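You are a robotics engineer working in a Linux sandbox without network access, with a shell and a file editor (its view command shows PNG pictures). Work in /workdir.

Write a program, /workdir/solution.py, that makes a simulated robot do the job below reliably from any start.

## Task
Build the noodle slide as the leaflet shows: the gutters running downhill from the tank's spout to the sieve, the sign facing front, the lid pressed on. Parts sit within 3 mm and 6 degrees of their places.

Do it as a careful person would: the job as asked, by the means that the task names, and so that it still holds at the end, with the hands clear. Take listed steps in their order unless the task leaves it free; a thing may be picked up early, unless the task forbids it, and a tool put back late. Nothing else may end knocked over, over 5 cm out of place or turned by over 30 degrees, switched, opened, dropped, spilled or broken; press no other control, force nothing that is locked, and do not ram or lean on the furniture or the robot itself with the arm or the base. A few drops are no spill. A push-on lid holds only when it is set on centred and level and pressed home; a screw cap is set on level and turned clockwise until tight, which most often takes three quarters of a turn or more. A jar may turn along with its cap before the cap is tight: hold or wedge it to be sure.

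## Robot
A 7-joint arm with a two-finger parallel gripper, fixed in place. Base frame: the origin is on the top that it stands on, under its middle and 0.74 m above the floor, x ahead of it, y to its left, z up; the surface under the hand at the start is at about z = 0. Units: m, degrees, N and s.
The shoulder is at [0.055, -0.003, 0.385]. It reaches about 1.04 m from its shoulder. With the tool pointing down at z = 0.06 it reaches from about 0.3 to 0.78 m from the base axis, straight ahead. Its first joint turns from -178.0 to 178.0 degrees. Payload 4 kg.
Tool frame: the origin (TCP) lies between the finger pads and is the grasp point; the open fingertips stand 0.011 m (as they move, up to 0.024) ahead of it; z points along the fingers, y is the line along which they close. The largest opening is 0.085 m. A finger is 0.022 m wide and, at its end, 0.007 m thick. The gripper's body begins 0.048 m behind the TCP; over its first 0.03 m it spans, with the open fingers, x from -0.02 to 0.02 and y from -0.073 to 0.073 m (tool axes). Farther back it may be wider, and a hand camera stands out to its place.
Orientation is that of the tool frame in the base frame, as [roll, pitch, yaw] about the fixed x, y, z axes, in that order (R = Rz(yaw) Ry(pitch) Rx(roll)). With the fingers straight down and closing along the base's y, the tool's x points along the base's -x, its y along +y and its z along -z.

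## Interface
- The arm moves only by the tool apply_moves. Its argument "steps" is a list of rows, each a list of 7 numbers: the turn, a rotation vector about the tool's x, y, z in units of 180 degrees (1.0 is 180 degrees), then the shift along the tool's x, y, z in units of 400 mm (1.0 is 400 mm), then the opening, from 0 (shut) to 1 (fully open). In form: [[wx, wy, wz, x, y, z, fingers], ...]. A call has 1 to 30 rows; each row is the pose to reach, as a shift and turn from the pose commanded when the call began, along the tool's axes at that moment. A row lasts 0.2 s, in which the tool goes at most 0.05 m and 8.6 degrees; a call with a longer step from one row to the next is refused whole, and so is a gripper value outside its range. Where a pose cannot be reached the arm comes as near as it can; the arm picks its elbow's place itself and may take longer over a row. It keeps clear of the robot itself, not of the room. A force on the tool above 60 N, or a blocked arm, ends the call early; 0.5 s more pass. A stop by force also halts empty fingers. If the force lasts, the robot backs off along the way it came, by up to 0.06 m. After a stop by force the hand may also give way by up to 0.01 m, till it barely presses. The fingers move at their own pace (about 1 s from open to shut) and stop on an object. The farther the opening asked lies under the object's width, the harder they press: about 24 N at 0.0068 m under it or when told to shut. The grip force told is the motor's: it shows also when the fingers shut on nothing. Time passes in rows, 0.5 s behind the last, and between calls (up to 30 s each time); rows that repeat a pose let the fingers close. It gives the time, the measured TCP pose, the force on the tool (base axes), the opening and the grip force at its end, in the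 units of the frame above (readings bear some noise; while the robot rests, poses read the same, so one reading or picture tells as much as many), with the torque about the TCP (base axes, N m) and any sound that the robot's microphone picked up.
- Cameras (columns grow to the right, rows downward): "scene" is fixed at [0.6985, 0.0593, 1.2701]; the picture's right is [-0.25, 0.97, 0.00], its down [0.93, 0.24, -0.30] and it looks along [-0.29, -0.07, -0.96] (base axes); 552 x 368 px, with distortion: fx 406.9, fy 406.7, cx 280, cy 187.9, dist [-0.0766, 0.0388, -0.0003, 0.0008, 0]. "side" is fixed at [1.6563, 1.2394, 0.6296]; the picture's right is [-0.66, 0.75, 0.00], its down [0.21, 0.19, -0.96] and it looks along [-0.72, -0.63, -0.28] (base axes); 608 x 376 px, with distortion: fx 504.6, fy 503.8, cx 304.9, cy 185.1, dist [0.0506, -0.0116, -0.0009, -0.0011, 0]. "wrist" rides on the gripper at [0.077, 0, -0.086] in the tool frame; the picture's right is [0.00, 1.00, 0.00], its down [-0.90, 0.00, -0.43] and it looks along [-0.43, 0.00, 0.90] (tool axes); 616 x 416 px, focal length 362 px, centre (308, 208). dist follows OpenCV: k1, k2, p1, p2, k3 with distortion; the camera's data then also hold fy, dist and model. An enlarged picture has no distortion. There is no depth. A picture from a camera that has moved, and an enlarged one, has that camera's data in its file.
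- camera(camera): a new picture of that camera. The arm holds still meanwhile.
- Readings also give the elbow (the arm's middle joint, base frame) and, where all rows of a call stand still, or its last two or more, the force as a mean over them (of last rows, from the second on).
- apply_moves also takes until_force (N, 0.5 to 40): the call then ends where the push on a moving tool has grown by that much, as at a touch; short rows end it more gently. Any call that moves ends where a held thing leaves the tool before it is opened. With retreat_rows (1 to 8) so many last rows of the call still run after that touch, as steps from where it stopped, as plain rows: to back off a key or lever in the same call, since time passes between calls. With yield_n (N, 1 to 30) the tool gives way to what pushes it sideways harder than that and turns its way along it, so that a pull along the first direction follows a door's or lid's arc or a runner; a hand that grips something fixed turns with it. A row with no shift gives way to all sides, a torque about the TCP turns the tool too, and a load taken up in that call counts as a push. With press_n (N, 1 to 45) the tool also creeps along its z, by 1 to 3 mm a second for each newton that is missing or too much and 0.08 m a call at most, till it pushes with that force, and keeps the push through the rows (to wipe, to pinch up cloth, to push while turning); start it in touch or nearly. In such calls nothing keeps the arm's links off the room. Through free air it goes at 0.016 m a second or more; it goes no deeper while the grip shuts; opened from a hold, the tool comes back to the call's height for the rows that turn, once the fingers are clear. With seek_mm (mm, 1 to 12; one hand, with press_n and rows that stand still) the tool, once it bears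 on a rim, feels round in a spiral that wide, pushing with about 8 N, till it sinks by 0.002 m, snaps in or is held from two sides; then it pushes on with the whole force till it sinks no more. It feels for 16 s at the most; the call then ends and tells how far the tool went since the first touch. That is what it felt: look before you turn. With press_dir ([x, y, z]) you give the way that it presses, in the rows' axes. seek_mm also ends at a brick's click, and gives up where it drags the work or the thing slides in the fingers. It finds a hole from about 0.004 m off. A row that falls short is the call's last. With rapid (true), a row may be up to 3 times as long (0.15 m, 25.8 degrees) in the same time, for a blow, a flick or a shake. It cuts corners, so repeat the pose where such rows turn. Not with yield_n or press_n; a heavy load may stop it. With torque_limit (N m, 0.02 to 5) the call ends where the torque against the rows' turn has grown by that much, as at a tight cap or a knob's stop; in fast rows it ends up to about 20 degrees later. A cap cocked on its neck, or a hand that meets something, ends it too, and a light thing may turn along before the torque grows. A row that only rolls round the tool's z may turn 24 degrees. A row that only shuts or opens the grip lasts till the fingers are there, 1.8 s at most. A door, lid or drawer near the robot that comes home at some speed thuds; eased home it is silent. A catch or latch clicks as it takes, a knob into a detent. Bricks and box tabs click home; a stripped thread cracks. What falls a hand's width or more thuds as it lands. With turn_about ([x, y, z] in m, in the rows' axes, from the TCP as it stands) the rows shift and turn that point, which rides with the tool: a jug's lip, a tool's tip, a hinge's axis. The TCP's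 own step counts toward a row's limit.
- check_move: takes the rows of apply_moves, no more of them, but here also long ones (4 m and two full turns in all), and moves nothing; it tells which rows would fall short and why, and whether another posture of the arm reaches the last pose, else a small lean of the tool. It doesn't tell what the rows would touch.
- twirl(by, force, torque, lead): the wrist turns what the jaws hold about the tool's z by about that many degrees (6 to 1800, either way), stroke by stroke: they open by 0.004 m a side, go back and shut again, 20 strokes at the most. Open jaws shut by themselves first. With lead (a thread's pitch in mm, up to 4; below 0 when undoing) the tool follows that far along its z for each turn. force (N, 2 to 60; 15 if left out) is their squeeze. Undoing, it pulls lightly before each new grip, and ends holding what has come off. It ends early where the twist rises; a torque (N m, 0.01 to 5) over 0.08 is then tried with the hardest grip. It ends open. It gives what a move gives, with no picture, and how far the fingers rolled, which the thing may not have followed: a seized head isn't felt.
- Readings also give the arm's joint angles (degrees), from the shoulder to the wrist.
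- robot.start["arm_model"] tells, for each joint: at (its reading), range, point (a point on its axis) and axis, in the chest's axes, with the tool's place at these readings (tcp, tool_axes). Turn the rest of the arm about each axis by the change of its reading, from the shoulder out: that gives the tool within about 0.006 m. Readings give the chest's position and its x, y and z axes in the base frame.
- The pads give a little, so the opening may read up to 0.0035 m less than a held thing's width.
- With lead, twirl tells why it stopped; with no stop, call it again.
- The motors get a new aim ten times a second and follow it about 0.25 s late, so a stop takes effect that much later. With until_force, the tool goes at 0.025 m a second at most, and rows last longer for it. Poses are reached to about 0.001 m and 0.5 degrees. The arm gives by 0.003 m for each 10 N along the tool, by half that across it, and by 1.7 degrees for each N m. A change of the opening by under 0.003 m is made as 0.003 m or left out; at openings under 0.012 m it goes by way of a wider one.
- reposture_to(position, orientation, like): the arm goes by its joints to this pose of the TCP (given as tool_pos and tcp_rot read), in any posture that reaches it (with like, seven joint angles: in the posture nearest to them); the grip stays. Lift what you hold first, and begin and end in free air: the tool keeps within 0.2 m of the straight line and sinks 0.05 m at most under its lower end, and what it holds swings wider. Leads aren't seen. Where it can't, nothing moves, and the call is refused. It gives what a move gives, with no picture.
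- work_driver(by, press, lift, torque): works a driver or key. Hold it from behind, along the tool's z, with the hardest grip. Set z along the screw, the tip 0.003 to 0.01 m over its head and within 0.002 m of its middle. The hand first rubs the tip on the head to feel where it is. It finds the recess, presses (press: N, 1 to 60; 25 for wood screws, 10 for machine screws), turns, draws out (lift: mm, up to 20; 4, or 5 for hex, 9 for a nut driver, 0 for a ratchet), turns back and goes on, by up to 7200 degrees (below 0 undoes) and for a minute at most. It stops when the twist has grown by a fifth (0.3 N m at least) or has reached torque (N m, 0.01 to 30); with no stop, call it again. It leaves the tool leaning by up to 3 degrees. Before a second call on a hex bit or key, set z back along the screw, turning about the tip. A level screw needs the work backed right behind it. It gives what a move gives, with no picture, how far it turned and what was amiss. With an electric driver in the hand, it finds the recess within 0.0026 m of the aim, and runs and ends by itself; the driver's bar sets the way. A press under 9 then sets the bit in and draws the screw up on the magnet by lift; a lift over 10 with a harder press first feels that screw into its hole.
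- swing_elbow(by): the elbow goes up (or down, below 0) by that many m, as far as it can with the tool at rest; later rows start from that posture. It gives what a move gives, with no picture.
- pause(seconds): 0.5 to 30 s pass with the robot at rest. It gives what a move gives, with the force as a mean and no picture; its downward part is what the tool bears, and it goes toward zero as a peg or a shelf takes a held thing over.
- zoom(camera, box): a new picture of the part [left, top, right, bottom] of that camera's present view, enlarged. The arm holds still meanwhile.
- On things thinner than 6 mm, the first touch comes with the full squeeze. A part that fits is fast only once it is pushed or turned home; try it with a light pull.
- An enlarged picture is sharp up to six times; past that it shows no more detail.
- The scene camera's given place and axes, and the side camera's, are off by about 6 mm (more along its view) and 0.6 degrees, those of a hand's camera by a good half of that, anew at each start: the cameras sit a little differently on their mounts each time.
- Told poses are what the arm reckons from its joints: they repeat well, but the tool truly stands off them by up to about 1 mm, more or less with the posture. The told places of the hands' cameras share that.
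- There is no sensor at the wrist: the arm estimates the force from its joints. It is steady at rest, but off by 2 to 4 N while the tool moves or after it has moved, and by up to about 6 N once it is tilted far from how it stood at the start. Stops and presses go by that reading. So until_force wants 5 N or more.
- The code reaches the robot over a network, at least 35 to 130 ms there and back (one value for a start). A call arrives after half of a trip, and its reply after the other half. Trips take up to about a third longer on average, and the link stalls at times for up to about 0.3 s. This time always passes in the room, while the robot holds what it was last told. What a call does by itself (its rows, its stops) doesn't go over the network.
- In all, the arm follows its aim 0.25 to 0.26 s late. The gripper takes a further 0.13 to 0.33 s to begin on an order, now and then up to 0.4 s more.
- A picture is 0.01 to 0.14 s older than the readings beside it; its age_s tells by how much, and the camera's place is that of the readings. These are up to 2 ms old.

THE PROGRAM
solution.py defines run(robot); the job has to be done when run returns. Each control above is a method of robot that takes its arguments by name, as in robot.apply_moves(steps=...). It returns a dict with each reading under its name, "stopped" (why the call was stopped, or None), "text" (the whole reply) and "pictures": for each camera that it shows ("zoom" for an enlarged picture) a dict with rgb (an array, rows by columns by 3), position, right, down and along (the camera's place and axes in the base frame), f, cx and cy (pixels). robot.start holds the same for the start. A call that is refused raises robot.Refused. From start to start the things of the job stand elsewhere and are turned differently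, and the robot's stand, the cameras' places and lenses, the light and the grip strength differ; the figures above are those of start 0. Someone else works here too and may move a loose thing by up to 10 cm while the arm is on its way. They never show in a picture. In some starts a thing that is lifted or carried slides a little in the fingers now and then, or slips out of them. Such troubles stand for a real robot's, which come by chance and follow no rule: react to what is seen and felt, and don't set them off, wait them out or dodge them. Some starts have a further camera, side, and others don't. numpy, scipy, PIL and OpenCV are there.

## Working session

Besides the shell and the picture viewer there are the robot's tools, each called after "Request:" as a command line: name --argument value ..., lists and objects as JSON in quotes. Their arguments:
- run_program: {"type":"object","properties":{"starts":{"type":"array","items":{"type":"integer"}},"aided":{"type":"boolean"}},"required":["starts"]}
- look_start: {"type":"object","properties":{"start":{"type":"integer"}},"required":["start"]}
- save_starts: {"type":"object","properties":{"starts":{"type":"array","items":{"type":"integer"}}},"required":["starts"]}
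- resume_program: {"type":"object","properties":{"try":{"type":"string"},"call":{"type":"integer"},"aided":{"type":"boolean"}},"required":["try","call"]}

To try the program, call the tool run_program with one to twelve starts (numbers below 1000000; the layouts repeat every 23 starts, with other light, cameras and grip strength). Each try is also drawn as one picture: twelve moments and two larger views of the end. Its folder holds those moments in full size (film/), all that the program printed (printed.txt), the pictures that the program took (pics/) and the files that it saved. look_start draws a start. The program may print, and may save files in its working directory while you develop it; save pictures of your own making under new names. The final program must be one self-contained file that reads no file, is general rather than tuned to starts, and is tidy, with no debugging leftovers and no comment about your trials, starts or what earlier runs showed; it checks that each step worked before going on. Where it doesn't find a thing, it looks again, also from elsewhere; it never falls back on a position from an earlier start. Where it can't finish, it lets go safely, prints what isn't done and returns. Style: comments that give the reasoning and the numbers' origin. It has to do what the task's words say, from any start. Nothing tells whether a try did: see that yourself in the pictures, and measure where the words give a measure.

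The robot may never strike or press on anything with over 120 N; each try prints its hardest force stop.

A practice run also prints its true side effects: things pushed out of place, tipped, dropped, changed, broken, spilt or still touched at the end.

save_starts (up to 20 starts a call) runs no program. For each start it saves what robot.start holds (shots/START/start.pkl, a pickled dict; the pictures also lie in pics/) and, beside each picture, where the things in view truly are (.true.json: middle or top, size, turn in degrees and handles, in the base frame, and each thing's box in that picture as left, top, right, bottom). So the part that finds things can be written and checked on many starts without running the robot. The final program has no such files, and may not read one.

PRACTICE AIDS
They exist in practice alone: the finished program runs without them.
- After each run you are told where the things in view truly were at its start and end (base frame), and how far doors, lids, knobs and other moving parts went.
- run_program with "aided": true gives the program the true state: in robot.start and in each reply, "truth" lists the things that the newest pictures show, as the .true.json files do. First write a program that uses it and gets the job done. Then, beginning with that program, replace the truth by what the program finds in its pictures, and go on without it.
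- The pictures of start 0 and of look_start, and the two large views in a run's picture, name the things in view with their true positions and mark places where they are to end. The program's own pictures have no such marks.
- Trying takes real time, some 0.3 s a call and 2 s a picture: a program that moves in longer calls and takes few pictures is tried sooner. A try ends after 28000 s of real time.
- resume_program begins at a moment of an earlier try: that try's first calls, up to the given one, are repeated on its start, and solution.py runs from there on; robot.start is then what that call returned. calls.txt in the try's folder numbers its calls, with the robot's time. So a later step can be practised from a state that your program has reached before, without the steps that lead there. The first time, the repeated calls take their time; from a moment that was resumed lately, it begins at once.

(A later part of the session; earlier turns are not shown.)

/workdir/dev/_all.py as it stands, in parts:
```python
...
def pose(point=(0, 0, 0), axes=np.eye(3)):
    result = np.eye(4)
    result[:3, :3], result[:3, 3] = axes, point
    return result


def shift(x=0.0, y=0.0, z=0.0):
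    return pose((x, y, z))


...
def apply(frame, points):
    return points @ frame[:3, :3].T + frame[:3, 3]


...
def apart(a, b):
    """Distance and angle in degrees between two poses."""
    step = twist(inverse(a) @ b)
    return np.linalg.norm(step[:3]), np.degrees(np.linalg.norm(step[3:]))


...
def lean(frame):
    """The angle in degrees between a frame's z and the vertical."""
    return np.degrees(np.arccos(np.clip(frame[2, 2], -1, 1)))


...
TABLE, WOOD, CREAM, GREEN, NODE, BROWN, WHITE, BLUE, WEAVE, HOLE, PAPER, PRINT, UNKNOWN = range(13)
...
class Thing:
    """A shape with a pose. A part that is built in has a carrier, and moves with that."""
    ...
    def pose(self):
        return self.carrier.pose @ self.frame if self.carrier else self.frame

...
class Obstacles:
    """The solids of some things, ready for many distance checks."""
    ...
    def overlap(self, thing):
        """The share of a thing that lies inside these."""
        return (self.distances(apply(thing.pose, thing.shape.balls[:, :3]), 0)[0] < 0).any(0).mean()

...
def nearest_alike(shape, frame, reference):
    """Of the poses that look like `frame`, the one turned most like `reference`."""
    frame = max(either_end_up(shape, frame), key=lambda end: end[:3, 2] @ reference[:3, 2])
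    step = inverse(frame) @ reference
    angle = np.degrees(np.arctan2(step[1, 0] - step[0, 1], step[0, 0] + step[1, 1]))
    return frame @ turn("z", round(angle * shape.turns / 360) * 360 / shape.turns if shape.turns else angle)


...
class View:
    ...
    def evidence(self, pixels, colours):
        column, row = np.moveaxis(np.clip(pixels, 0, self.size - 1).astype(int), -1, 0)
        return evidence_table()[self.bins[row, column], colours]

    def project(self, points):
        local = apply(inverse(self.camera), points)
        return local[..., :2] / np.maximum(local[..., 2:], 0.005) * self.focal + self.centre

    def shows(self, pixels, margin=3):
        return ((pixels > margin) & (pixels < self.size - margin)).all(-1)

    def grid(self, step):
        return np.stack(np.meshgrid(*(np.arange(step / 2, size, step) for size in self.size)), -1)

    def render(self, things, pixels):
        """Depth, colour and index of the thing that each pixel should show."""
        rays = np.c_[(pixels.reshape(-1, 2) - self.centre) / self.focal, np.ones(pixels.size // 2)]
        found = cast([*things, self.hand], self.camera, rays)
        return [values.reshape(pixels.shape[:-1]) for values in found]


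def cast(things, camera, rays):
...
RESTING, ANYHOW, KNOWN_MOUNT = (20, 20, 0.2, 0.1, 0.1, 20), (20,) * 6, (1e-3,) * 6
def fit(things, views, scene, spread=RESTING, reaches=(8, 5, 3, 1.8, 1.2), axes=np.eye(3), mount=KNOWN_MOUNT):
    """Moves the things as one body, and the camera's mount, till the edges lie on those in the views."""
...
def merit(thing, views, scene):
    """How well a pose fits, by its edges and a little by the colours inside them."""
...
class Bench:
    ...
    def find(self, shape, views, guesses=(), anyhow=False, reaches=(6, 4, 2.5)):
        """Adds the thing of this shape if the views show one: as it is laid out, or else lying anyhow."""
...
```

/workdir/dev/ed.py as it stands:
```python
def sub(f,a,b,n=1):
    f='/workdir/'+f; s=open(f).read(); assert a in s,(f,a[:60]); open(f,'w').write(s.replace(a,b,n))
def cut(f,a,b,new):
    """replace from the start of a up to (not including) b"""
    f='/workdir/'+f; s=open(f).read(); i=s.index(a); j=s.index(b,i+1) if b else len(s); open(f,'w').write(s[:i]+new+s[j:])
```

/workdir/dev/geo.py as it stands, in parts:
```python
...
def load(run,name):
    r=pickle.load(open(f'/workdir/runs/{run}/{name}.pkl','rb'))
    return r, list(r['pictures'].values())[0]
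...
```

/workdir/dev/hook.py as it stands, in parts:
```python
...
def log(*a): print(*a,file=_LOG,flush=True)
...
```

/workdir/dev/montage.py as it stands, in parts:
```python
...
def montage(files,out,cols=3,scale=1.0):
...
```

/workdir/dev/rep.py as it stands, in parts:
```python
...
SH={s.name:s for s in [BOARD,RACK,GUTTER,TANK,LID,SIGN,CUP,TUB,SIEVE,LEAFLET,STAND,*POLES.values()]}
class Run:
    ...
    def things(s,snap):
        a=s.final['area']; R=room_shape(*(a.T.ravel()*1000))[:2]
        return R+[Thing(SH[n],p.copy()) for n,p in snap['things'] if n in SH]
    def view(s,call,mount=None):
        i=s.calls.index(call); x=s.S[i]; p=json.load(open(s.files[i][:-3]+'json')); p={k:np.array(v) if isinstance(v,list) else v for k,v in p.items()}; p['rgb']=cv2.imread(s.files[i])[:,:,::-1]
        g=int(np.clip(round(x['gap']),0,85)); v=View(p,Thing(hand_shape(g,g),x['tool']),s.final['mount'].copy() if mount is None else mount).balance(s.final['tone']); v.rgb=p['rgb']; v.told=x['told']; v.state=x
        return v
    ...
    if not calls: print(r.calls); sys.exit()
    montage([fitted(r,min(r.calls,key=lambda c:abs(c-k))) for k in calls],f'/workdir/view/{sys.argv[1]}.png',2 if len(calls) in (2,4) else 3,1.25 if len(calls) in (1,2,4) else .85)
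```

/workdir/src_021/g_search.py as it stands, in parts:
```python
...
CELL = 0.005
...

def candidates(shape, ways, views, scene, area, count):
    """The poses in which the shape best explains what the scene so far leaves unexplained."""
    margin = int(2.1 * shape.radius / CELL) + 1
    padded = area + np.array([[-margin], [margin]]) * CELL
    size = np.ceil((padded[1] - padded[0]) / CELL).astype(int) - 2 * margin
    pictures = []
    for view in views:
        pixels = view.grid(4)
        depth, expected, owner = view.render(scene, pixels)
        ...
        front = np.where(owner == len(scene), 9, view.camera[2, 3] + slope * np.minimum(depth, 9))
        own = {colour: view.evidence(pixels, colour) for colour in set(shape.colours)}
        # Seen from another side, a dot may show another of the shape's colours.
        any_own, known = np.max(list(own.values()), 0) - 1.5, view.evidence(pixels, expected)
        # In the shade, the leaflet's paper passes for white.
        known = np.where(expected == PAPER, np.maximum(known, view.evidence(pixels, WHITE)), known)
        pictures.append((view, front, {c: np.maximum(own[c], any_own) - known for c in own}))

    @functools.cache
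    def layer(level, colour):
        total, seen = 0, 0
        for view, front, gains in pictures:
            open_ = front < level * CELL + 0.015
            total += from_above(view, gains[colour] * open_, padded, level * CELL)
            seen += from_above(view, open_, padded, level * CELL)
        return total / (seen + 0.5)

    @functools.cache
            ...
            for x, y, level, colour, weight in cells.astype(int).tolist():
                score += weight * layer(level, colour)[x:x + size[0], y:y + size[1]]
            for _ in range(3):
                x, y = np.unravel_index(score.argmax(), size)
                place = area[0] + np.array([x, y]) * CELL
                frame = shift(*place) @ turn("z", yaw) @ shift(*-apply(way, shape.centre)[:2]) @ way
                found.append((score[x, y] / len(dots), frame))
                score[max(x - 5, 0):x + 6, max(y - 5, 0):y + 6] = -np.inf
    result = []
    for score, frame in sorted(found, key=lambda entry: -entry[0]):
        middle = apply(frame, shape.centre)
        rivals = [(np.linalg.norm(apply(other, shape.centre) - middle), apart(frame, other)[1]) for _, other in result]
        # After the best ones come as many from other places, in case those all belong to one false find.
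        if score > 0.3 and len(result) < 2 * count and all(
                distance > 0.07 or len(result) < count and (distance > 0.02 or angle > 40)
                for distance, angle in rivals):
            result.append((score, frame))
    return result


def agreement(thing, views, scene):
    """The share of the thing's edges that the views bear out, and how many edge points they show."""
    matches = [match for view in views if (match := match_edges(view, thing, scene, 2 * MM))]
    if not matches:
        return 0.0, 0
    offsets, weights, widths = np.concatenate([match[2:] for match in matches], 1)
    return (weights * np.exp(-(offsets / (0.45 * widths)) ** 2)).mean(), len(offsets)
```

View /workdir/view/a.png

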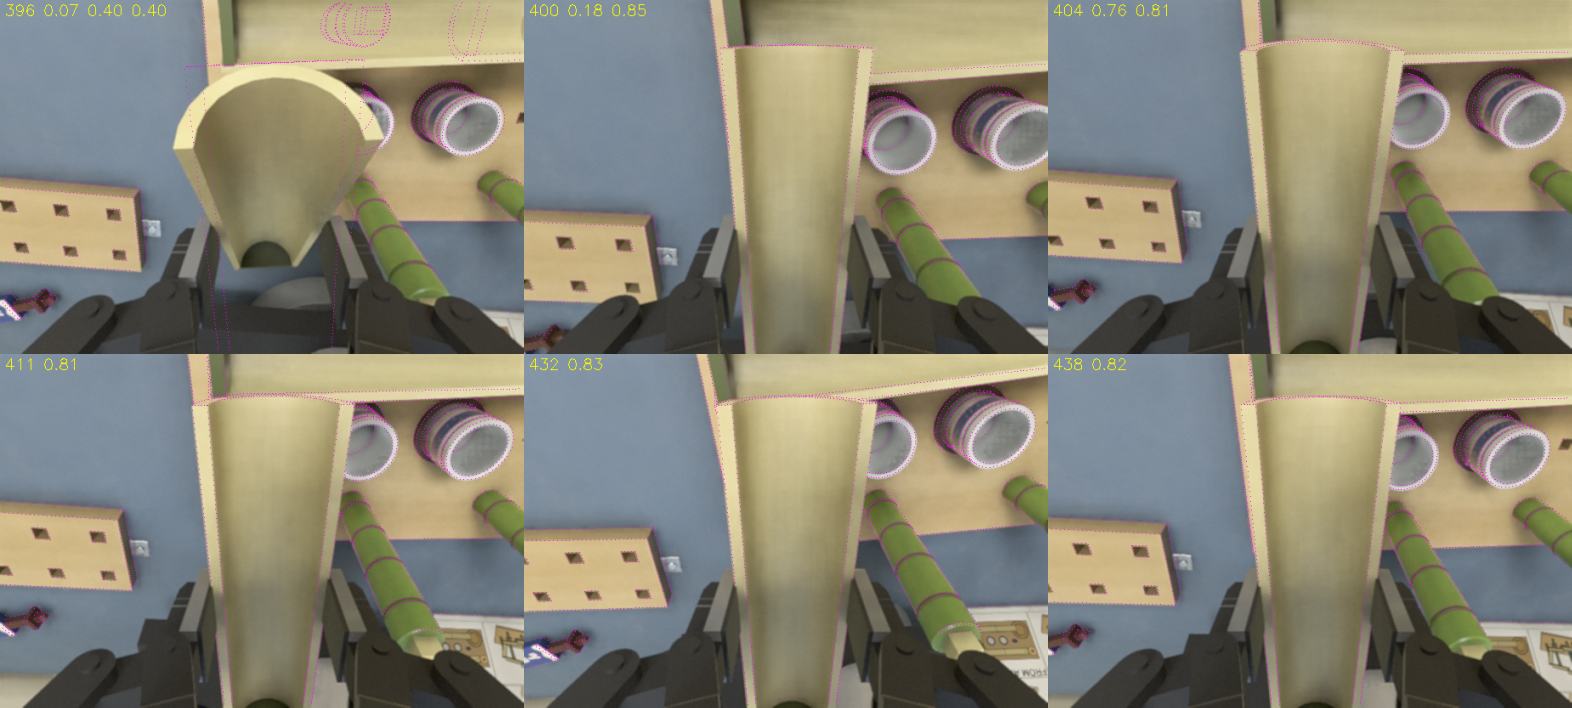

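```bash
cd /workdir && awk '/#386 /,/#409 /' runs/022_start32/log.txt | grep "^  #" | cut -c1-190; awk '/#448 /,/#464 /' runs/022_start32/log.txt | cut -c1-190
```

```text
  #386 camera 
  #387 t=755.7 n=3  [0.4794, -0.5058, 0.0467] F [0.0, 1.0, 0.4] gap 0.0435 q [-45  70  14  54 -16  58 -34]  
  #388 t=757.9 n=8 {'until_force': 25} [0.4795, -0.5054, 0.0767] F [-0.2, 0.1, -1.4] gap 0.0435 q [-45  67  14  54 -16  60 -34]  
  #389 camera 
  #390 t=760.3 n=7  [0.4794, -0.5056, 0.1967] F [0.2, 0.0, -1.5] gap 0.044 q [-45  59  16  50 -14  73 -36]  
  #391 t=764.7 n=19  [0.4392, -0.0909, 0.2174] F [0.3, 0.1, -0.4] gap 0.044 q [-12  26   2 113  -2  41 -27]  
  #392 t=767.5 n=11  [0.3345, 0.1045, 0.2384] F [1.0, 0.5, 0.6] gap 0.044 q [  9  14 -14 127   5  39 -21]  
  #393 t=768.9 n=4  [0.3351, 0.1044, 0.2391] F [0.5, 0.5, 0.2] gap 0.044 q [  8  14 -14 127   5  39 -21]  
  #394 t=770.3 n=4  [0.335, 0.1044, 0.2391] F [0.5, 0.6, 0.2] gap 0.044 q [  8  14 -14 127   5  39 -21]  
  #395 t=771.8 n=4  [0.3341, 0.1038, 0.2394] F [0.3, 0.4, 0.2] gap 0.044 q [  8  14 -14 127   5  39 -20]  
  #396 camera 
  #397 t=777.9 n=4  [0.341, 0.1085, 0.2061] F [3.9, 1.2, 11.8] gap 0.0435 q [ 13  20 -11 129   9  32 -28]  
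  #398 t=779.3 n=4  [0.3382, 0.107, 0.2009] F [7.1, 2.0, 12.6] gap 0.0435 q [ 13  20 -11 130   9  31 -28]  
  #399 t=780.7 n=4  [0.3366, 0.1063, 0.2] F [6.1, 1.6, 10.3] gap 0.0435 q [ 13  20 -11 130   9  31 -28]  
  #400 camera 
  #401 t=783.6 n=4  [0.3303, 0.1026, 0.2164] F [2.5, 0.5, -0.5] gap 0.0435 q [ 10  20 -13 125   6  41 -22]  
  #402 t=785.0 n=4  [0.3352, 0.1053, 0.2237] F [-0.3, 0.9, -0.3] gap 0.0435 q [  9  20 -14 124   6  42 -21]  
  #403 t=786.4 n=4  [0.3352, 0.105, 0.2225] F [-0.9, 0.8, 0.4] gap 0.0435 q [  9  20 -14 124   6  42 -21]  
  #404 camera 
  #405 t=789.5 n=4  [0.3352, 0.1046, 0.2223] F [0.2, 0.1, 0.8] gap 0.0435 q [  9  23 -14 120   5  49 -20]  
  #406 camera 
  #407 t=791.2 n=4  [0.3363, 0.1046, 0.2231] F [0.7, -0.8, 0.4] gap 0.0435 q [ 10  23 -13 119   6  50 -21]  
  #408 t=792.6 n=4  [0.3363, 0.1047, 0.2226] F [0.1, 0.7, 0.5] gap 0.0435 q [ 10  24 -13 119   6  50 -20]  
  #409 t=794.5 n=19 {'until_force': 8} [0.3365, 0.1051, 0.2193] F [0.4, -0.1, -0.3] gap 0.0435 q [ 10  24 -13 119   6  49 -21] stopped in row 6: the force on the tool  
  #448 t=846.0 n=12  [0.3207, -0.4115, 0.122] F [1.8, 1.0, 0.4] gap 0.0491 q [-49  45  14  98 -16  38 -18]  
  #449 t=847.4 n=4  [0.321, -0.4112, 0.1235] F [1.3, -0.1, -0.1] gap 0.0491 q [-49  45  14  98 -16  38 -19]  
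   at [0.6 0.7 0.2 | 0.0 0.2 0.0]
  #450 camera 
   refine gutter q=0.80 [-0.4 0.3 0.2 | 0.1 0.0 0.0]  TRUE-err [-0.1  0.4  0.2] yaw 0.1 tilt 0
  #451 t=849.8 n=4  [0.321, -0.4111, 0.1233] F [1.3, -0.1, -0.1] gap 0.0491 q [-49  45  14  98 -16  38 -19]  
   at [1.0 0.6 -0.2 | -0.0 0.2 0.0]
  #452 t=853.8 n=17 {'until_force': 8} [0.3205, -0.4113, 0.048] F [0.5, 0.9, 2.2] gap 0.0491 q [-50  54  11  98 -18  30 -16]  
   feel False left [0.5 0.3 -0.5 | -0.0 0.2 0.0]
  #453 camera 
   refine gutter q=0.82 [-0.2 -0.4 0.5 | -0.0 0.0 -0.0]  TRUE-err [-0.2  0.   0.8] yaw 0.1 tilt 0
  #454 t=856.2 n=3  [0.3204, -0.4117, 0.0485] F [0.6, -0.1, 1.4] gap 0.0435 q [-50  54  11  98 -18  30 -16]  
  #455 t=858.4 n=8 {'until_force': 25} [0.3209, -0.4121, 0.0787] F [0.2, -1.4, -1.3] gap 0.0435 q [-51  50  11  98 -16  33 -19]  
   feel False left [0.7 -0.5 0.3 | -0.0 0.1 0.0]
  #456 camera 
   refine gutter q=0.85 [-0.2 0.4 0.8 | 0.2 0.2 -0.1]  TRUE-err [-0.3 -0.1  1.8] yaw -0.0 tilt 0
 PUT gutter on 4-ring pole 1
  #457 t=860.8 n=7  [0.3196, -0.4118, 0.1989] F [1.9, -1.1, 0.0] gap 0.0435 q [-48  38  15  95 -12  49 -22]  
  #458 t=864.0 n=13  [0.4304, -0.2038, 0.2421] F [0.3, 0.4, 0.7] gap 0.0435 q [-18  27  16 106 -10  48 -48]  
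  #459 t=867.2 n=13  [0.2712, -0.0093, 0.281] F [1.1, -0.7, 0.4] gap 0.0432 q [  8  -3  10 136   1  47 -83]  
  #460 t=868.6 n=4  [0.2716, -0.0093, 0.2817] F [0.2, -0.8, 0.5] gap 0.0432 q [  8  -3  10 136   1  47 -83]  
   at [-0.7 -0.3 0.5 | -0.1 -0.3 -0.1]
  #461 camera 
   refine gutter q=0.76 [1.1 -0.6 0.8 | -1.5 -1.3 0.3]  TRUE-err [-1.8 -0.4 -0.5] yaw -0.3 tilt 8
   refine gutter q=0.82 [4.3 0.5 1.8 | 0.8 -6.7 0.7]  TRUE-err [-0.3 -0.3  1.1] yaw 0.3 tilt 8
   board [0.4 0.4 0.2 | 0.0 -0.0 -0.2] agree 0.83 49
  #462 t=871.8 n=4  [0.2731, -0.0093, 0.2566] F [0.4, -1.0, -0.4] gap 0.0432 q [  7   7  11 133  -2  48 -79]  
   at [-0.1 -0.3 -0.2 | 0.3 0.0 0.2]
  #463 camera 
   refine gutter q=0.86 [0.1 -0.1 -0.0 | -0.1 -0.1 0.0]  TRUE-err [0.4 0.1 1.3] yaw 0.5 tilt 0
   board [0.5 0.3 -0.0 | 0.1 -0.0 0.1] agree 0.78 107
  #464 t=873.6 n=4  [0.2732, -0.0093, 0.2568] F [0.5, -1.0, -0.4] gap 0.0432 q [  7   7  11 133  -2  48 -79]  
```

```bash
cd /workdir && cat dev/t_cand.py; echo ----; cat dev/t_choose.py; echo ----; cat dev/vis.py | head -60; echo ---; cat dev/lib.py | head -40; ls runs/021_start9 runs/021_start7 runs/021_start10 | tr '\n' ' '
```

```text
from rep import *
def case(run,calls,shape,stage):
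    r=Run(run); views=[r.view(c) for c in calls]; W=r.things(views[0].state['before']); area=r.final['area']
    ways=[np.eye(4),*lying_ways(shape)]; t0=time.time()
    for s,f in candidates(shape,resting(shape,ways,(0,26)),views,W,area,12): 
        t=Thing(shape,f); print(round(s,2),t.middle.round(3),round(lean(f)),'overlap',round(Obstacles(W).overlap(t),2))
    print(time.time()-t0)
case('018_start0',[69,72,75,79,82,85],CUP,1)
----
from rep import *
def job_at(name,k):
    r=Run(name); j=Job.__new__(Job); j.steps=leaflet_steps(); j.things=r.things(r.S[9]['before']); j.area=r.final['area']; j.table=j.things[0]; j.shunned=[]
    j.board=[t for t in j.things if t.shape is BOARD][0]; j.rack=[t for t in j.things if t.shape is RACK][0]; j.board_home=j.board.pose
    for s in j.steps[:k]:
        s.finish(j.loose(s.shape)[0],j.seat(s).carrier)
    return j
def solve(j,step,verbose=True):
    out=[]; t0=time.time()
    for _ in range(4):
        goal=j.seat(step)
        try: th,g,seat=j.choose(step,goal)
        except Trouble as e: out.append('NONE'); break
        a=th.pose@g.pose; c,_,seat,var=plan(th.shape,[g],None,[seat],[],Obstacles(j.without(th)),[]); b=seat.pose@var@g.pose
        r1=route(unpolar(0,.38,.45,0,0,0),a@shift(z=-HOVER),g.hand,None,Obstacles(j.things),j.area,0)
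        r2=route(raised(a,.03),raised(b,.043),hand_shape(round(g.width),round(g.width)),Thing(th.shape,inverse(g.pose)),Obstacles(j.without(th)),j.area,0)
        th.pose=seat.rest.pose; th.fallen=lean(th.pose)>30
        r3=route(b@shift(z=-HOVER),unpolar(0,.38,.45,0,0,0),g.hand,None,Obstacles(j.things),j.area,0.44)
        out.append(f'{seat.carrier.shape.name[:6]}/{lean(seat.pose):.0f} w{g.width:.0f} {180-lean(a):.0f}>{180-lean(b):.0f} c{c:.1f}'+''.join((f' W{i+1}:{len(r)}' if isinstance(r[0],list) and len(r)!=3 else '') if r else f' NOROUTE{i+1}' for i,r in enumerate((r1,r2,r3))))
        if seat is goal: break
    else: out.append('LOOP')
    return ' -> '.join(out)+f' ({time.time()-t0:.0f}s)'
if __name__=='__main__':
    if sys.argv[1]=='sign':
        for n in sys.argv[2:]:
            j=job_at(n,16); print(n,solve(j,j.steps[16]),'| lid',solve(j,j.steps[17]),flush=True)
    else:
        rng=np.random.default_rng(int(sys.argv[1]))
        for k in map(int,sys.argv[2].split(',')):
            n=rng.choice(sys.argv[3:]); j=job_at(n,k); s=j.steps[k]; th=j.loose(s.shape)[0]
            j.things=[t for t in j.things if t is th or t.shape is not s.shape or t.carrier]
            ways=lying_ways(s.shape); w=ways[rng.integers(len(ways))]@turn('z',rng.uniform(0,90) if s.shape.turns==4 else 0)
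            while True:
                p=shift(rng.uniform(.15,.55),rng.uniform(-.5,.5)); h=26 if (np.abs(apply(inverse(j.board.pose),p[:3,3])[:2])<[.2,.11]).all() else 0
                w0=resting(s.shape,[w],(h+.3,))[0]; th.pose=p@turn('z',rng.uniform(0,360))@shift(*-apply(w0,s.shape.centre)[:2])@w0
                if Obstacles(j.without(th,j.table)).part_gaps(s.shape,raised(th.pose,.0015)).min()>0: break
            th.fallen=True; print(n[-1:],k,s.shape.name,f'lean {lean(w):.0f} at',np.round(th.middle,2),solve(j,s),flush=True)
----
from t_plan import *
from montage import montage
import _all
def tool_of(r): return pose(r['tool_pos'],Rotation.from_euler('xyz',r['tcp_rot'],degrees=True).as_matrix())
def load_views(run,names,n,mount=None):
    st=pickle.load(open(f'/workdir/shots/{n}/start.pkl','rb')); mount=np.eye(4) if mount is None else mount
    m=inverse(View(st['pictures']['wrist'],None,mount).told)@tool_of(st); out=[]
    for k in names:
        if not glob.glob(f'/workdir/runs/{run}/{k}.pkl'): continue
        p=list(pickle.load(open(f'/workdir/runs/{run}/{k}.pkl','rb'))['pictures'].values())[0]
        v=View(p,None,mount); v.hand=Thing(hand_shape(85,85),v.told@m); v.rgb=p['rgb']; out.append(v)
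    return out
SETS=[(f'010_start{n}',[f's{k}' for k in range(6)],n) for n in (4,5,6,7,8,10)]+[(f'007_start{n}','right mid left left2 c1 c2 c3 c4'.split(),n) for n in range(4)]
def draw(v,things,scene=None,scale=1,gamma=0.8):
    im=(255*(v.rgb[:,:,::-1]/255.)**gamma).astype(np.uint8); im=cv2.resize(im,None,fx=scale,fy=scale,interpolation=cv2.INTER_CUBIC)
    for t in things:
        for u in outline(v,t,scene or things,3)[1]*scale: im[int(u[1]),int(u[0])]=(255,0,255)
    return im
def table_tone0(views):
    T=[]
    for v in views:
        g=v.grid(8); rays=np.concatenate([(g-v.centre)/v.focal,np.ones(g.shape[:2]+(1,))],-1)@v.camera[:3,:3].T
        X=v.camera[:3,3]-rays*(v.camera[2,3]/rays[...,2:]); r=np.linalg.norm(X[...,:2]-SHOULDER[:2],axis=-1)
        T.append(v.tones[4::8,4::8][(r>.25)&(r<.55)&(X[...,0]>.1)&(g[...,1]<260)])
    T=np.concatenate(T); return np.median(T[T[:,0]<np.percentile(T[:,0],40)],0)
---
"""Loads the source sections into one namespace for offline work."""
import glob,sys
sys.path.insert(0,'/workdir/dev')
def source(upto='z'):
    return ''.join(open(f).read() for f in sorted(glob.glob('/workdir/src/*.py')) if f.split('/')[-1][0]<=upto)
open('/workdir/dev/_all.py','w').write(source())
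from _all import *
import pickle,json,time
np.set_printoptions(precision=4,suppress=True,linewidth=170)
runs/021_start10: before0.pkl before109.pkl before226.pkl before388.pkl before48.pkl before507.pkl before542.pkl before741.pkl before772.pkl before797.pkl before816.pkl before837.pkl before857.pkl before876.pkl before896.pkl calls.txt film film.png log.txt pics printed.txt solution.py state.pkl stock141.pkl stock257.pkl stock33.pkl stock422.pkl stock538.pkl stock576.pkl stock772.pkl stock797.pkl stock80.pkl stock816.pkl stock837.pkl stock857.pkl stock876.pkl stock896.pkl  runs/021_start7: before0.pkl before134.pkl before199.pkl before274.pkl before378.pkl before40.pkl before498.pkl before602.pkl before742.pkl before782.pkl before810.pkl before830.pkl before850.pkl before870.pkl before890.pkl before909.pkl calls.txt film film.png log.txt pics printed.txt solution.py state.pkl stock165.pkl stock232.pkl stock308.pkl stock36.pkl stock411.pkl stock534.pkl stock642.pkl stock73.pkl stock782.pkl stock810.pkl stock830.pkl stock850.pkl stock870.pkl stock890.pkl stock909.pkl  runs/021_start9: before0.pkl before1003.pkl before1035.pkl before1061.pkl before231.pkl before331.pkl before421.pkl before511.pkl before655.pkl before754.pkl before785.pkl before79.pkl before830.pkl before870.pkl before910.pkl before937.pkl before956.pkl before976.pkl calls.txt film film.png log.txt pics printed.txt solution.py state.pkl stock1003.pkl stock1035.pkl stock1061.pkl stock143.pkl stock265.pkl stock364.pkl stock38.pkl stock455.pkl stock544.pkl stock706.pkl stock785.pkl stock830.pkl stock870.pkl stock910.pkl stock937.pkl stock956.pkl stock976.pkl 
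```

```bash
cd /workdir && awk '/#655 /,/#712 /' runs/021_start9/log.txt | grep -v "^  #.* n=" | grep -v "^   at" | cut -c1-190 | head -50
```

```text
!! TROUBLE in travel it has slipped out of the fingers
  #656 pause 
 STOCK
  #661 swing_elbow 
  #666 camera 
  #669 camera 
  #672 camera 
  #675 camera 
  #678 camera 
  #681 camera 
NOTE search gutter 1 merit -0.21 agree 0.09 [324.0 102.1 150.7 | -0.1 0.0 5.5]  TRUE-err [-31.9  50.   75.6] yaw 21.5 tilt 61
NOTE search gutter 8 merit 0.31 agree 0.33 [355.2 17.0 51.4 | -12.8 33.4 132.5]  TRUE-err [  1.1 -24.4 -26.3] yaw 155.4 tilt 61
NOTE search gutter 32 merit 0.37 agree 0.36 [356.1 48.5 72.7 | -36.6 14.8 141.4]  TRUE-err [-7.4  3.6 -5.1] yaw 162.4 tilt 61
NOTE search gutter 36 merit 0.41 agree 0.35 [389.1 21.4 95.5 | -6.1 -12.5 -45.0]  TRUE-err [ 29.8 -25.8  19.5] yaw -29.2 tilt 61
   find gutter [389.1 21.4 95.5 | -6.1 -12.5 -45.0]
  #684 camera 
  #686 swing_elbow 
  #688 camera 
   refine gutter q=0.28 [0.9 1.0 1.5 | 0.7 -1.5 0.6]  TRUE-err [ 30.1 -25.   21. ] yaw -29.0 tilt 61
   refine gutter q=0.83 [-0.4 0.1 0.6 | 0.0 -0.1 0.2]  TRUE-err [ 0.3 -0.1  0.2] yaw -0.4 tilt 0
   refine gutter q=0.92 [0.1 -0.1 0.1 | -0.2 -0.0 0.1]  TRUE-err [-0.4 -0.6 -0.2] yaw 0.5 tilt 0
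   refine 6-ring pole q=0.73 [0.7 -0.1 -0.1 | 0.0 -0.1 0.4]  TRUE-err [ 0.7  0.6 -0.5] yaw -0.1 tilt 0
   refine 5-ring pole q=0.72 [0.1 -0.1 -0.1 | -0.1 0.0 -0.0]  TRUE-err [ 0.8  0.2 -0.6] yaw -0.6 tilt 0
   refine 4-ring pole q=0.71 [-0.3 0.9 0.2 | 0.2 0.0 0.4]  TRUE-err [-0.4  0.1 -0.4] yaw -0.2 tilt 0
   refine 3-ring pole q=0.63 [0.3 0.8 -0.1 | 0.0 -0.1 -0.8]  TRUE-err [-0.3  0.5 -0.8] yaw -0.4 tilt 180
   refine sieve q=0.70 [0.1 0.6 0.4 | -0.1 0.1 0.3]  TRUE-err [0.3 0.5 0.4] yaw 0.0 tilt 0
   refine cup q=0.34 [0.1 -0.4 0.1 | 0.2 0.0 0.2]  TRUE-err [ 0.2 -0.  -0.1] yaw 0.0 tilt 0
  #691 camera 
  #693 swing_elbow 
  #695 camera 
   refine cup q=0.34 [-0.6 -0.2 0.2 | 0.1 0.0 0.3]  TRUE-err [-0.5  0.3  0.1] yaw 0.0 tilt 0
NOTE search cup 1 merit 0.17 agree 0.22 [-87.6 -628.4 0.0 | 0.0 0.0 0.6]  TRUE-err [-439.6 -562.4  -26. ] yaw 0.0 tilt 0
NOTE search cup 6 merit 0.24 agree 0.31 [-85.2 -642.9 22.7 | 24.8 113.4 117.1]  TRUE-err [-427.8 -554.8  -26.7] yaw 0.0 tilt 0
NOTE search cup 24 merit 0.29 agree 0.32 [-79.3 -138.8 10.4 | -30.7 30.5 -129.5]  TRUE-err [-418.8  -77.9  -19.8] yaw 0.0 tilt 0
NOTE search cup 27 merit 0.39 agree 0.38 [-18.8 -602.4 90.6 | 43.5 -125.1 -75.4]  TRUE-err [-386.3 -521.2   30.4] yaw 0.0 tilt 0
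   find cup [-18.8 -602.4 90.6 | 43.5 -125.1 -75.4]
  #698 swing_elbow 
  #700 swing_elbow 
  #702 camera 
  #706 camera 
   refine cup q=0.34 [0.0 -0.0 0.1 | 0.0 -0.0 0.6]  TRUE-err [-0.4  0.3  0.2] yaw 0.0 tilt 0
NOTE recheck cup in its ring kept
   refine cup q=0.71 [-0.6 -0.2 0.3 | 0.1 -0.1 -0.3]  TRUE-err [-0.   0.7  0.2] yaw 0.0 tilt 0
NOTE stock done 12 missing ['gutter'] cpu 185
STEP gutter on the 3-ring pole cpu 185
 PICK gutter [388.1 -404.4 0.2 | -0.0 0.0 89.8] opening 50 polar [-50.09   0.51   0.05  -0.02  -0.01 139.86]
  #709 swing_elbow 
  #711 camera 
   refine gutter q=0.93 [-0.1 -0.2 0.3 | -0.0 0.0 -0.1]  TRUE-err [-0.   0.5  0.4] yaw -0.3 tilt 0
```

```bash
cd /workdir && export OMP_NUM_THREADS=1 && cat > dev/raw.py <<'E'
from rep import *
r=Run(sys.argv[2]); calls=[min(r.calls,key=lambda c:abs(c-int(a))) for a in sys.argv[3:]]
ims=[]
for c in calls:
    im=np.ascontiguousarray(r.view(c).rgb[:,:,::-1]); cv2.putText(im,str(c),(5,18),0,.6,(0,255,255),1); ims.append(im)
montage(ims,f'/workdir/view/{sys.argv[1]}.png',2 if len(calls) in (2,4) else 3,1.1 if len(calls) in (1,2,4) else .8)
E
python dev/raw.py a 021_start9 672 675 684 688
```

```text
(no output)
```

View /workdir/view/a.png

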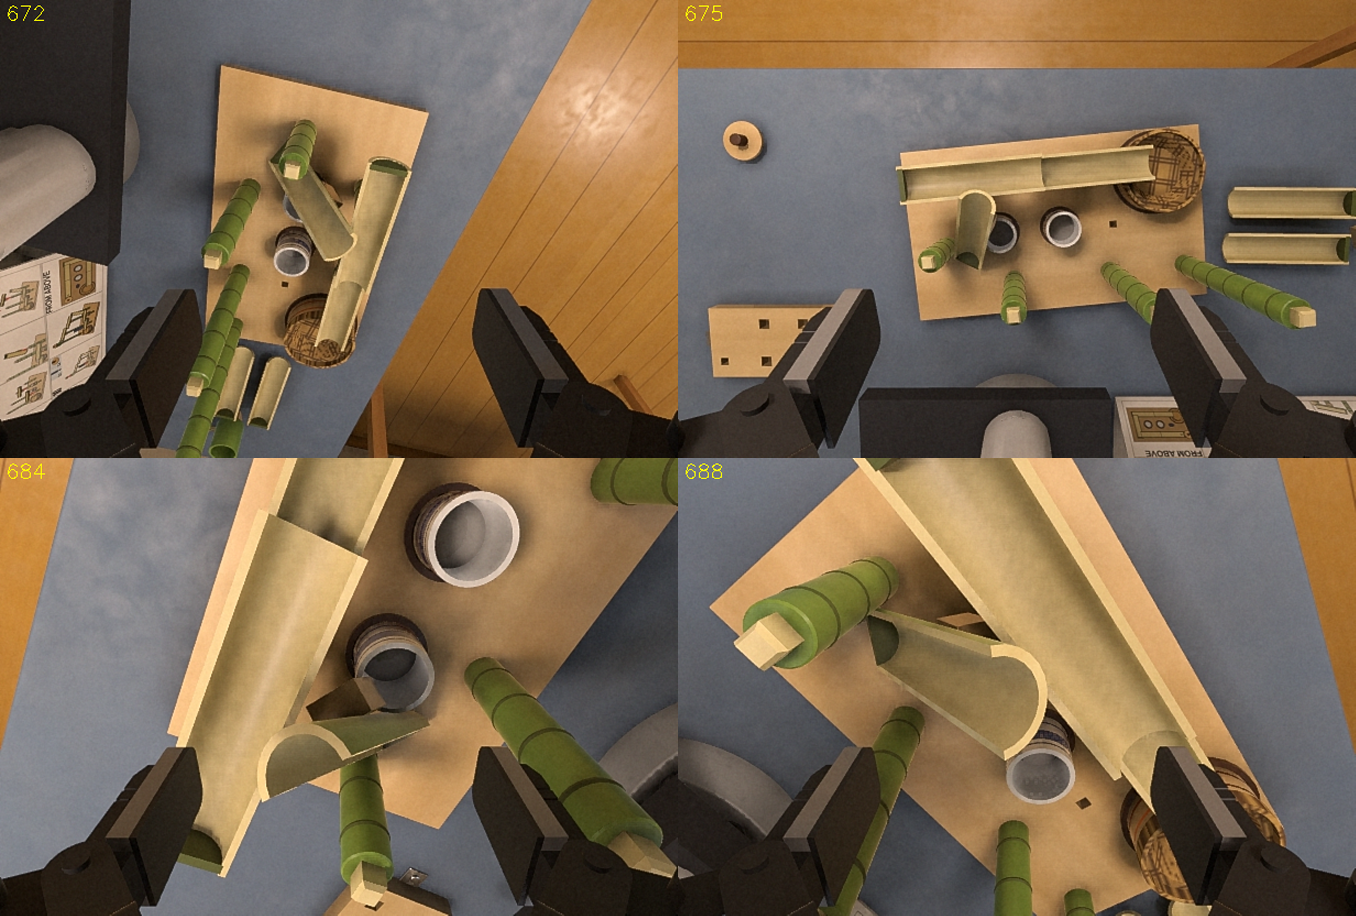

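```bash
cd /workdir && export OMP_NUM_THREADS=1 OPENBLAS_NUM_THREADS=1 && cat > /tmp/e1.py <<'E'
import sys; sys.path.insert(0,'/workdir/dev')
from ed import *
cut('src/g_search.py','def candidates(shape','    @functools.cache\n    def layer','''def unexplained(shape, view, scene):
    """For every fourth pixel: the depth of what is known there (0 for the hand), that point's height,
    and how much better each of the shape's colours fits than the colour expected."""
    pixels = view.grid(4)
    depth, expected, owner = view.render(scene, pixels)
    slope = np.dstack([(pixels - view.centre) / view.focal, np.ones(depth.shape)]) @ view.camera[2, :3]
    depth = np.where(owner == len(scene), 0, np.minimum(depth, 9))
    own = {colour: view.evidence(pixels, colour) for colour in set(shape.colours)}
    # Seen from another side, a dot may show another of the shape's colours.
    any_own, known = np.max(list(own.values()), 0) - 1.5, view.evidence(pixels, expected)
    # In the shade, the leaflet's paper passes for white.
    known = np.where(expected == PAPER, np.maximum(known, view.evidence(pixels, WHITE)), known)
    gains = np.zeros((UNKNOWN, *depth.shape), np.float32)
    for colour in own:
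        gains[colour] = np.maximum(own[colour], any_own) - known
    return depth, view.camera[2, 3] + slope * depth, gains


def distinct(shape, found, count):
    """The best of these (score, pose) pairs that differ, then as many from other places,
    in case those all belong to one false find."""
    result = []
    for score, frame in sorted(found, key=lambda entry: -entry[0]):
        rivals = ((np.linalg.norm(apply(other - frame, shape.centre)), apart(frame, other)[1])
                  for _, other in result)
        if score > 0.3 and len(result) < 2 * count and all(
                distance > 0.07 or len(result) < count and (distance > 0.02 or angle > 40)
                for distance, angle in rivals):
            result.append((score, frame))
    return result


def candidates(shape, ways, views, scene, area, count):
    """The poses in which the shape, lying in one of these ways, best explains what the scene doesn't."""
    margin = int(2.1 * shape.radius / CELL) + 1
    padded = area + np.array([[-margin], [margin]]) * CELL
    size = np.ceil((padded[1] - padded[0]) / CELL).astype(int) - 2 * margin
    pictures = [(view, *unexplained(shape, view, scene)[1:]) for view in views]

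''')
cut('src/g_search.py','    result = []\n    for score, frame in sorted(found, key=lambda entry: -entry[0]):\n        middle','def agreement','''    return distinct(shape, found, count)


@functools.cache
def aspects(shape):
    """The shape from 150 sides: the directions, 40 points that show from each with their colours,
    and the share that it fills of the square round it."""
    turns = Rotation.random(150, random_state=0).as_matrix()
    rays = np.c_[np.mgrid[-20:21, -20:21].reshape(2, -1).T / 20 * shape.radius, np.ones(41 ** 2)]
    points, colours, shares = [], [], []
    for axes in turns:
        camera = pose(shape.centre, axes) @ shift(z=-1)
        depth, colour, owner = cast([Thing(shape)], camera, rays)
        some = np.nonzero(owner == 0)[0]
        shares.append(len(some) / len(rays))
        some = some[np.linspace(0, len(some) - 1, 40).astype(int)]
        points.append(apply(camera, rays[some] * depth[some, None]) - shape.centre)
        colours.append(colour[some])
    return turns[:, :, 2], np.array(points), np.array(colours), np.array(shares) / np.mean(shares)


def tumbled(shape, views, scene, area, count):
    """Like `candidates`, for a part in any pose: random poses over unexplained pixels climb uphill."""
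    directions, dots, colours, sizes = aspects(shape)
    pictures, random = [(view, *unexplained(shape, view, scene)) for view in views], np.random.default_rng(0)

    def scores(middles, turns):
        axes, total = turns.as_matrix(), np.zeros(len(middles))
        for view, depth, _, gains in pictures:
            near = view.shows(view.project(middles), -30)
            side = (((middles - view.camera[:3, 3])[near, None] @ axes[near])[:, 0] @ directions.T).argmax(1)
            points = middles[near, None] + dots[side] @ axes[near].transpose(0, 2, 1)
            pixels = view.project(points)
            column, row = np.moveaxis(np.clip(pixels, 0, view.size - 1).astype(int) // 4, -1, 0)
            open_ = view.shows(pixels) & ((points - view.camera[:3, 3]) @ view.camera[:3, 2] < depth[row, column])
            total[near] += sizes[side] * (gains[colours[side], row, column] * open_).mean(1)
        inside = (middles > [*area[0], 0]).all(1) & (middles < [*area[1], 0.36]).all(1)
        return np.where(inside, total / 3, -np.inf)

    middles = []
    for view, depth, _, gains in pictures:
        row, column = np.nonzero((cv2.blur(gains.max(0), (3, 3)) > 1) & (depth > 0))
        rays = np.c_[(np.c_[column, row] * 4 + 2 - view.centre) / view.focal, np.ones(len(row))]
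        middles += [apply(view.camera, rays * (depth[row, column, None] - nearer))
                    for nearer in np.arange(0.01, 0.2, 0.02)]
    middles = np.concatenate(middles)
    middles = middles[(middles > [*area[0], 0]).all(1) & (middles < [*area[1], 0.36]).all(1)]
    middles = random.choice(middles, 30000) + random.normal(0, shape.radius / 5, (30000, 3))
    turns = Rotation.random(len(middles), random_state=1)
    best = np.argsort(-scores(middles, turns))[:300]
    middles, turns = middles[best], turns[best]
    for step in np.geomspace(0.35, 0.06, 14):
        steps = random.normal(0, step, (len(best), 12, 6)) * (np.arange(12) > 0)[:, None]
        middles = (middles[:, None] + steps[..., :3] * 0.04).reshape(-1, 3)
        turns = Rotation.from_rotvec(steps[..., 3:].reshape(-1, 3)) * turns[np.repeat(range(len(best)), 12)]
        values = scores(middles, turns)
        best = values.reshape(-1, 12).argmax(1) + 12 * np.arange(len(best))
        middles, turns = middles[best], turns[best]
    return distinct(shape, [(value, pose(middle, axes) @ shift(*-shape.centre))
                            for value, middle, axes in zip(values[best], middles, turns.as_matrix())], count)


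''')
E
python /tmp/e1.py && cat > dev/t_hunt.py <<'E'
from rep import *
import re
def cases(run):
    """(shape, sweep calls, close calls, truth, scene) after each drop"""
    r=Run(run); L=open(r.dir+'/log.txt').read().split('\n'); out=[]
    for i,l in enumerate(L):
        m=re.match(r'NOTE FORCED DROP (.*) \[',l)
        if not m: continue
        j=next(k for k in range(i,len(L)) if L[k].startswith('NOTE stock done'))
        cams=[int(x.split()[0][1:]) for x in L[i:j] if x.endswith('camera ')]
        last=[int(x.split()[0][1:]) for x in L[:j] if x.startswith('  #')][-1]
        st=pickle.load(open(f'{r.dir}/stock{last}.pkl','rb')); sh=SH[m.group(1)]
        W=r.things(r.view(cams[0]).state['before'])
        known=[t.pose for t in W if t.shape is sh]
        new=[p for n,p in st['things'] if n==sh.name and all(apart(p,q)[0]>.01 for q in known)]
        out.append((r,sh,cams[:6],cams[6:8],new,W))
    return out
def test(r,sh,sw,cl,new,W,close=False):
    views=[r.view(c) for c in sw+(cl if close else [])]; t0=time.time()
    C=tumbled(sh,views,W,r.final['area'],8); t1=time.time(); res=[]
    for k,(s,f) in enumerate(C):
        t=Thing(sh,f); fit([t],views,W+[t],ANYHOW,(12,9,6,4,3,2))
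        if Obstacles(W).overlap(t)<.3: res.append((merit(t,views,W+[t])+.1*s,k,s,*agreement(t,views,W+[t]),t))
    res.sort(key=lambda x:-x[0])
    def err(t):
        if not new: return f'{t.middle.round(3)} lean {lean(t.pose):.0f}'
        d=min((apart(p@shift(*sh.centre),nearest_alike(sh,t.pose,p)@shift(*sh.centre)) for p in new)); return f'{d[0]*1e3:.0f}mm/{d[1]:.0f}'
    print(r.dir[-7:],sw[0],sh.name,f'{t1-t0:.1f}s+{time.time()-t1:.1f}s',' | '.join(f'#{k} s{s:.1f} m{m:.2f} a{a:.2f} n{n} {err(t)}' for m,k,s,a,n,t in res[:2]),flush=True)
if __name__=='__main__':
    for run in sys.argv[2:]:
        for c in cases(run): test(*c,close=sys.argv[1]=='c')
E
(python dev/t_hunt.py s 021_start9 021_start8 > /tmp/h1 2>&1 &  python dev/t_hunt.py s 021_start7 021_start10 > /tmp/h2 2>&1; wait); cat /tmp/h1 /tmp/h2
```

```text
_start9 79 cup 2.1s+5.2s #7 s4.3 m0.40 a0.21 n1491 9mm/129 | #1 s4.4 m0.40 a0.22 n1335 8mm/97
_start9 338 3-ring pole 1.4s+1.7s #0 s7.0 m1.47 a0.82 n530 1mm/1 | #1 s6.7 m1.45 a0.82 n527 1mm/3
_start9 428 4-ring pole 1.4s+2.6s #0 s2.3 m0.82 a0.66 n409 2mm/1 | #2 s2.1 m0.81 a0.67 n407 2mm/1
_start9 518 5-ring pole 1.7s+3.1s #0 s4.2 m1.06 a0.71 n688 1mm/0 | #4 s4.0 m1.04 a0.71 n692 1mm/1
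_start9 666 gutter 1.8s+3.1s #0 s4.2 m1.09 a0.74 n774 [0.354 0.052 0.099] lean 61 | #6 s3.7 m1.04 a0.74 n775 [0.354 0.052 0.099] lean 61
_start8 55 cup 1.6s+2.3s #0 s5.2 m1.09 a0.69 n597 0mm/1 | #1 s5.1 m1.07 a0.67 n586 0mm/2
_start8 360 2-ring pole 1.4s+1.8s #0 s4.7 m1.18 a0.74 n304 2mm/6 | #1 s4.6 m1.16 a0.74 n312 2mm/5
_start8 498 3-ring pole 1.9s+3.0s #0 s10.8 m1.62 a0.62 n1028 1mm/1 | #1 s10.6 m1.60 a0.62 n1018 1mm/5
_start8 601 4-ring pole 1.3s+2.5s #1 s2.5 m0.84 a0.66 n424 1mm/1 | #2 s2.4 m0.83 a0.67 n417 1mm/3
_start8 703 6-ring pole 1.4s+0.0s 
_start7 142 tub 1.8s+3.0s #4 s3.4 m0.93 a0.70 n1783 1mm/0 | #2 s3.4 m0.91 a0.67 n1254 1mm/180
_start7 206 sieve 1.4s+2.0s #1 s6.8 m1.34 a0.73 n958 1mm/0 | #0 s6.9 m1.33 a0.72 n961 1mm/0
_start7 281 1-ring pole 1.3s+2.3s #0 s3.7 m1.12 a0.80 n196 1mm/4 | #1 s3.6 m1.11 a0.79 n194 1mm/5
_start7 384 2-ring pole 1.1s+1.5s #0 s4.1 m1.18 a0.81 n259 1mm/3 | #3 s4.1 m1.18 a0.82 n261 1mm/2
_start7 609 gutter 1.5s+2.6s #0 s4.6 m1.11 a0.72 n649 2mm/1 | #3 s4.1 m1.06 a0.72 n645 2mm/1
_start7 749 gutter 1.5s+2.4s #0 s6.7 m1.48 a0.83 n553 6mm/180 | #2 s6.4 m1.45 a0.83 n555 6mm/180
start10 57 cup 1.8s+3.3s #2 s5.2 m1.04 a0.64 n778 1mm/2 | #7 s5.0 m1.03 a0.66 n969 10mm/177
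start10 234 tub 1.7s+3.0s #1 s2.5 m0.87 a0.73 n1504 1mm/0 | #4 s2.4 m0.83 a0.68 n1050 0mm/180
start10 387 3-ring pole 1.9s+3.8s #0 s6.9 m1.21 a0.64 n925 1mm/0 | #1 s6.8 m1.21 a0.65 n928 1mm/1
start10 515 5-ring pole 1.8s+4.0s #1 s4.5 m1.04 a0.67 n841 1mm/2 | #2 s4.4 m1.04 a0.68 n849 1mm/0
start10 748 gutter 1.9s+2.9s #1 s4.6 m1.14 a0.75 n596 1mm/1 | #0 s4.6 m1.09 a0.69 n570 1mm/179
```

```bash
cd /workdir && diff -q src src_021; grep -n "pictures" src/g_search.py; sed -n '/def layer/,/return total/p' src/g_search.py; export OMP_NUM_THREADS=1 OPENBLAS_NUM_THREADS=1; awk '/FORCED DROP cup/,/NOTE stock done/' runs/021_start9/log.txt | grep -v "^  #.* n=" | grep -v "^   at" | cut -c1-170 | head -40
```

```text
Files src/g_search.py and src_021/g_search.py differ
10:    """The table top's tone: it is the bluest thing that fills much of the pictures."""
114:    pictures = [(view, *unexplained(shape, view, scene)[1:]) for view in views]
119:        for view, front, gains in pictures:
174:    pictures, random = [(view, *unexplained(shape, view, scene)) for view in views], np.random.default_rng(0)
178:        for view, depth, _, gains in pictures:
190:    for view, depth, _, gains in pictures:
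    def layer(level, colour):
        total, seen = 0, 0
        for view, front, gains in pictures:
            open_ = front < level * CELL + 0.015
            total += from_above(view, gains[colour] * open_, padded, level * CELL)
            seen += from_above(view, open_, padded, level * CELL)
        return total / (seen + 0.5)
NOTE FORCED DROP cup [0.36 0.06 0.09]
  #79 camera 
   refine cup q=0.18 [-0.4 0.3 0.0 | 0.2 0.5 0.3]  TRUE-err [  4.6 -20.3  23.3] yaw 0.0 tilt 3
   refine cup q=0.25 [-38.4 -3.2 -37.7 | 0.5 2.9 -4.3]  TRUE-err [-32.5 -23.7 -14.4] yaw 0.0 tilt 3
   refine cup q=0.36 [7.2 -0.2 42.8 | -2.8 25.1 4.6]  TRUE-err [-15.3 -22.3  25.4] yaw 0.0 tilt 3
   board [-0.4 0.2 -0.1 | 0.0 0.0 -0.0] agree 0.76 281
!! TROUBLE in put the hand can't put it there as it holds it
  #80 pause 
 PUT cup on table 144
  #83 swing_elbow 
  #85 swing_elbow 
  #87 camera 
   refine cup q=0.38 [0.8 -0.7 0.0 | -0.5 -0.3 -0.7]  TRUE-err [-12.5  31.6  13.6] yaw 0.0 tilt 26
   refine cup q=0.45 [0.1 4.6 -23.2 | 2.4 -0.1 3.8]  TRUE-err [-12.4  35.2  -9.6] yaw 0.0 tilt 26
   refine cup q=0.47 [2.0 12.4 42.7 | 26.4 -3.6 0.5]  TRUE-err [-11.8  37.   30.3] yaw 0.0 tilt 26
   board [-0.4 0.2 -0.1 | 0.0 0.0 -0.0] agree 0.55 24
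  #91 camera 
   refine cup q=0.43 [-0.0 -0.1 0.0 | -0.1 0.1 0.2]  TRUE-err [-14.5  44.3   1. ] yaw 0.0 tilt 74
   refine cup q=0.52 [-0.5 -1.9 -15.7 | 1.3 -0.6 -0.1]  TRUE-err [-15.4  41.8 -14.8] yaw 0.0 tilt 74
   refine cup q=0.72 [1.1 -3.4 -19.5 | -11.1 -11.3 -14.6]  TRUE-err [-18.4  43.5 -35.2] yaw 0.0 tilt 74
   board [-0.4 0.2 -0.1 | 0.0 0.0 -0.0] agree 0.00 0
  #94 camera 
   refine cup q=0.58 [-0.4 0.8 -0.1 | 1.0 1.0 1.2]  TRUE-err [-23.8  49.5 -21.9] yaw 0.0 tilt 64
   refine cup q=0.67 [1.8 0.9 -15.3 | 1.3 -6.8 -7.5]  TRUE-err [-24.9  50.  -37.3] yaw 0.0 tilt 64
   board [-0.4 0.2 -0.1 | 0.0 0.0 -0.0] agree 0.59 12
  #98 camera 
   refine cup q=0.30 [-0.1 -0.4 0.2 | -0.2 -0.3 -0.3]  TRUE-err [-27.5  48.5 -36.3] yaw 0.0 tilt 67
   refine cup q=0.30 [-2.3 -7.5 -19.3 | -9.1 -2.1 -2.2]  TRUE-err [-30.6  44.8 -56. ] yaw 0.0 tilt 67
   refine cup q=0.38 [-0.5 -21.9 9.2 | -6.1 6.9 6.3]  TRUE-err [-28.8  25.4 -47.4] yaw 0.0 tilt 67
   board [-0.4 0.2 -0.1 | 0.0 0.0 -0.0] agree 0.56 22
   feel False left [-0.2 0.0 -0.0 | -0.1 0.1 0.4]
 STOCK
  #110 camera 
  #113 camera 
  #116 camera 
  #119 camera 
  #122 camera 
  #124 swing_elbow 
  #126 camera 
NOTE search gutter 1 merit 1.19 agree 0.85 [479.8 -522.9 0.0 | -0.0 -0.0 -100.9]  TRUE-err [ 1.   0.1 -0.1] yaw 0.1 tilt 0
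```

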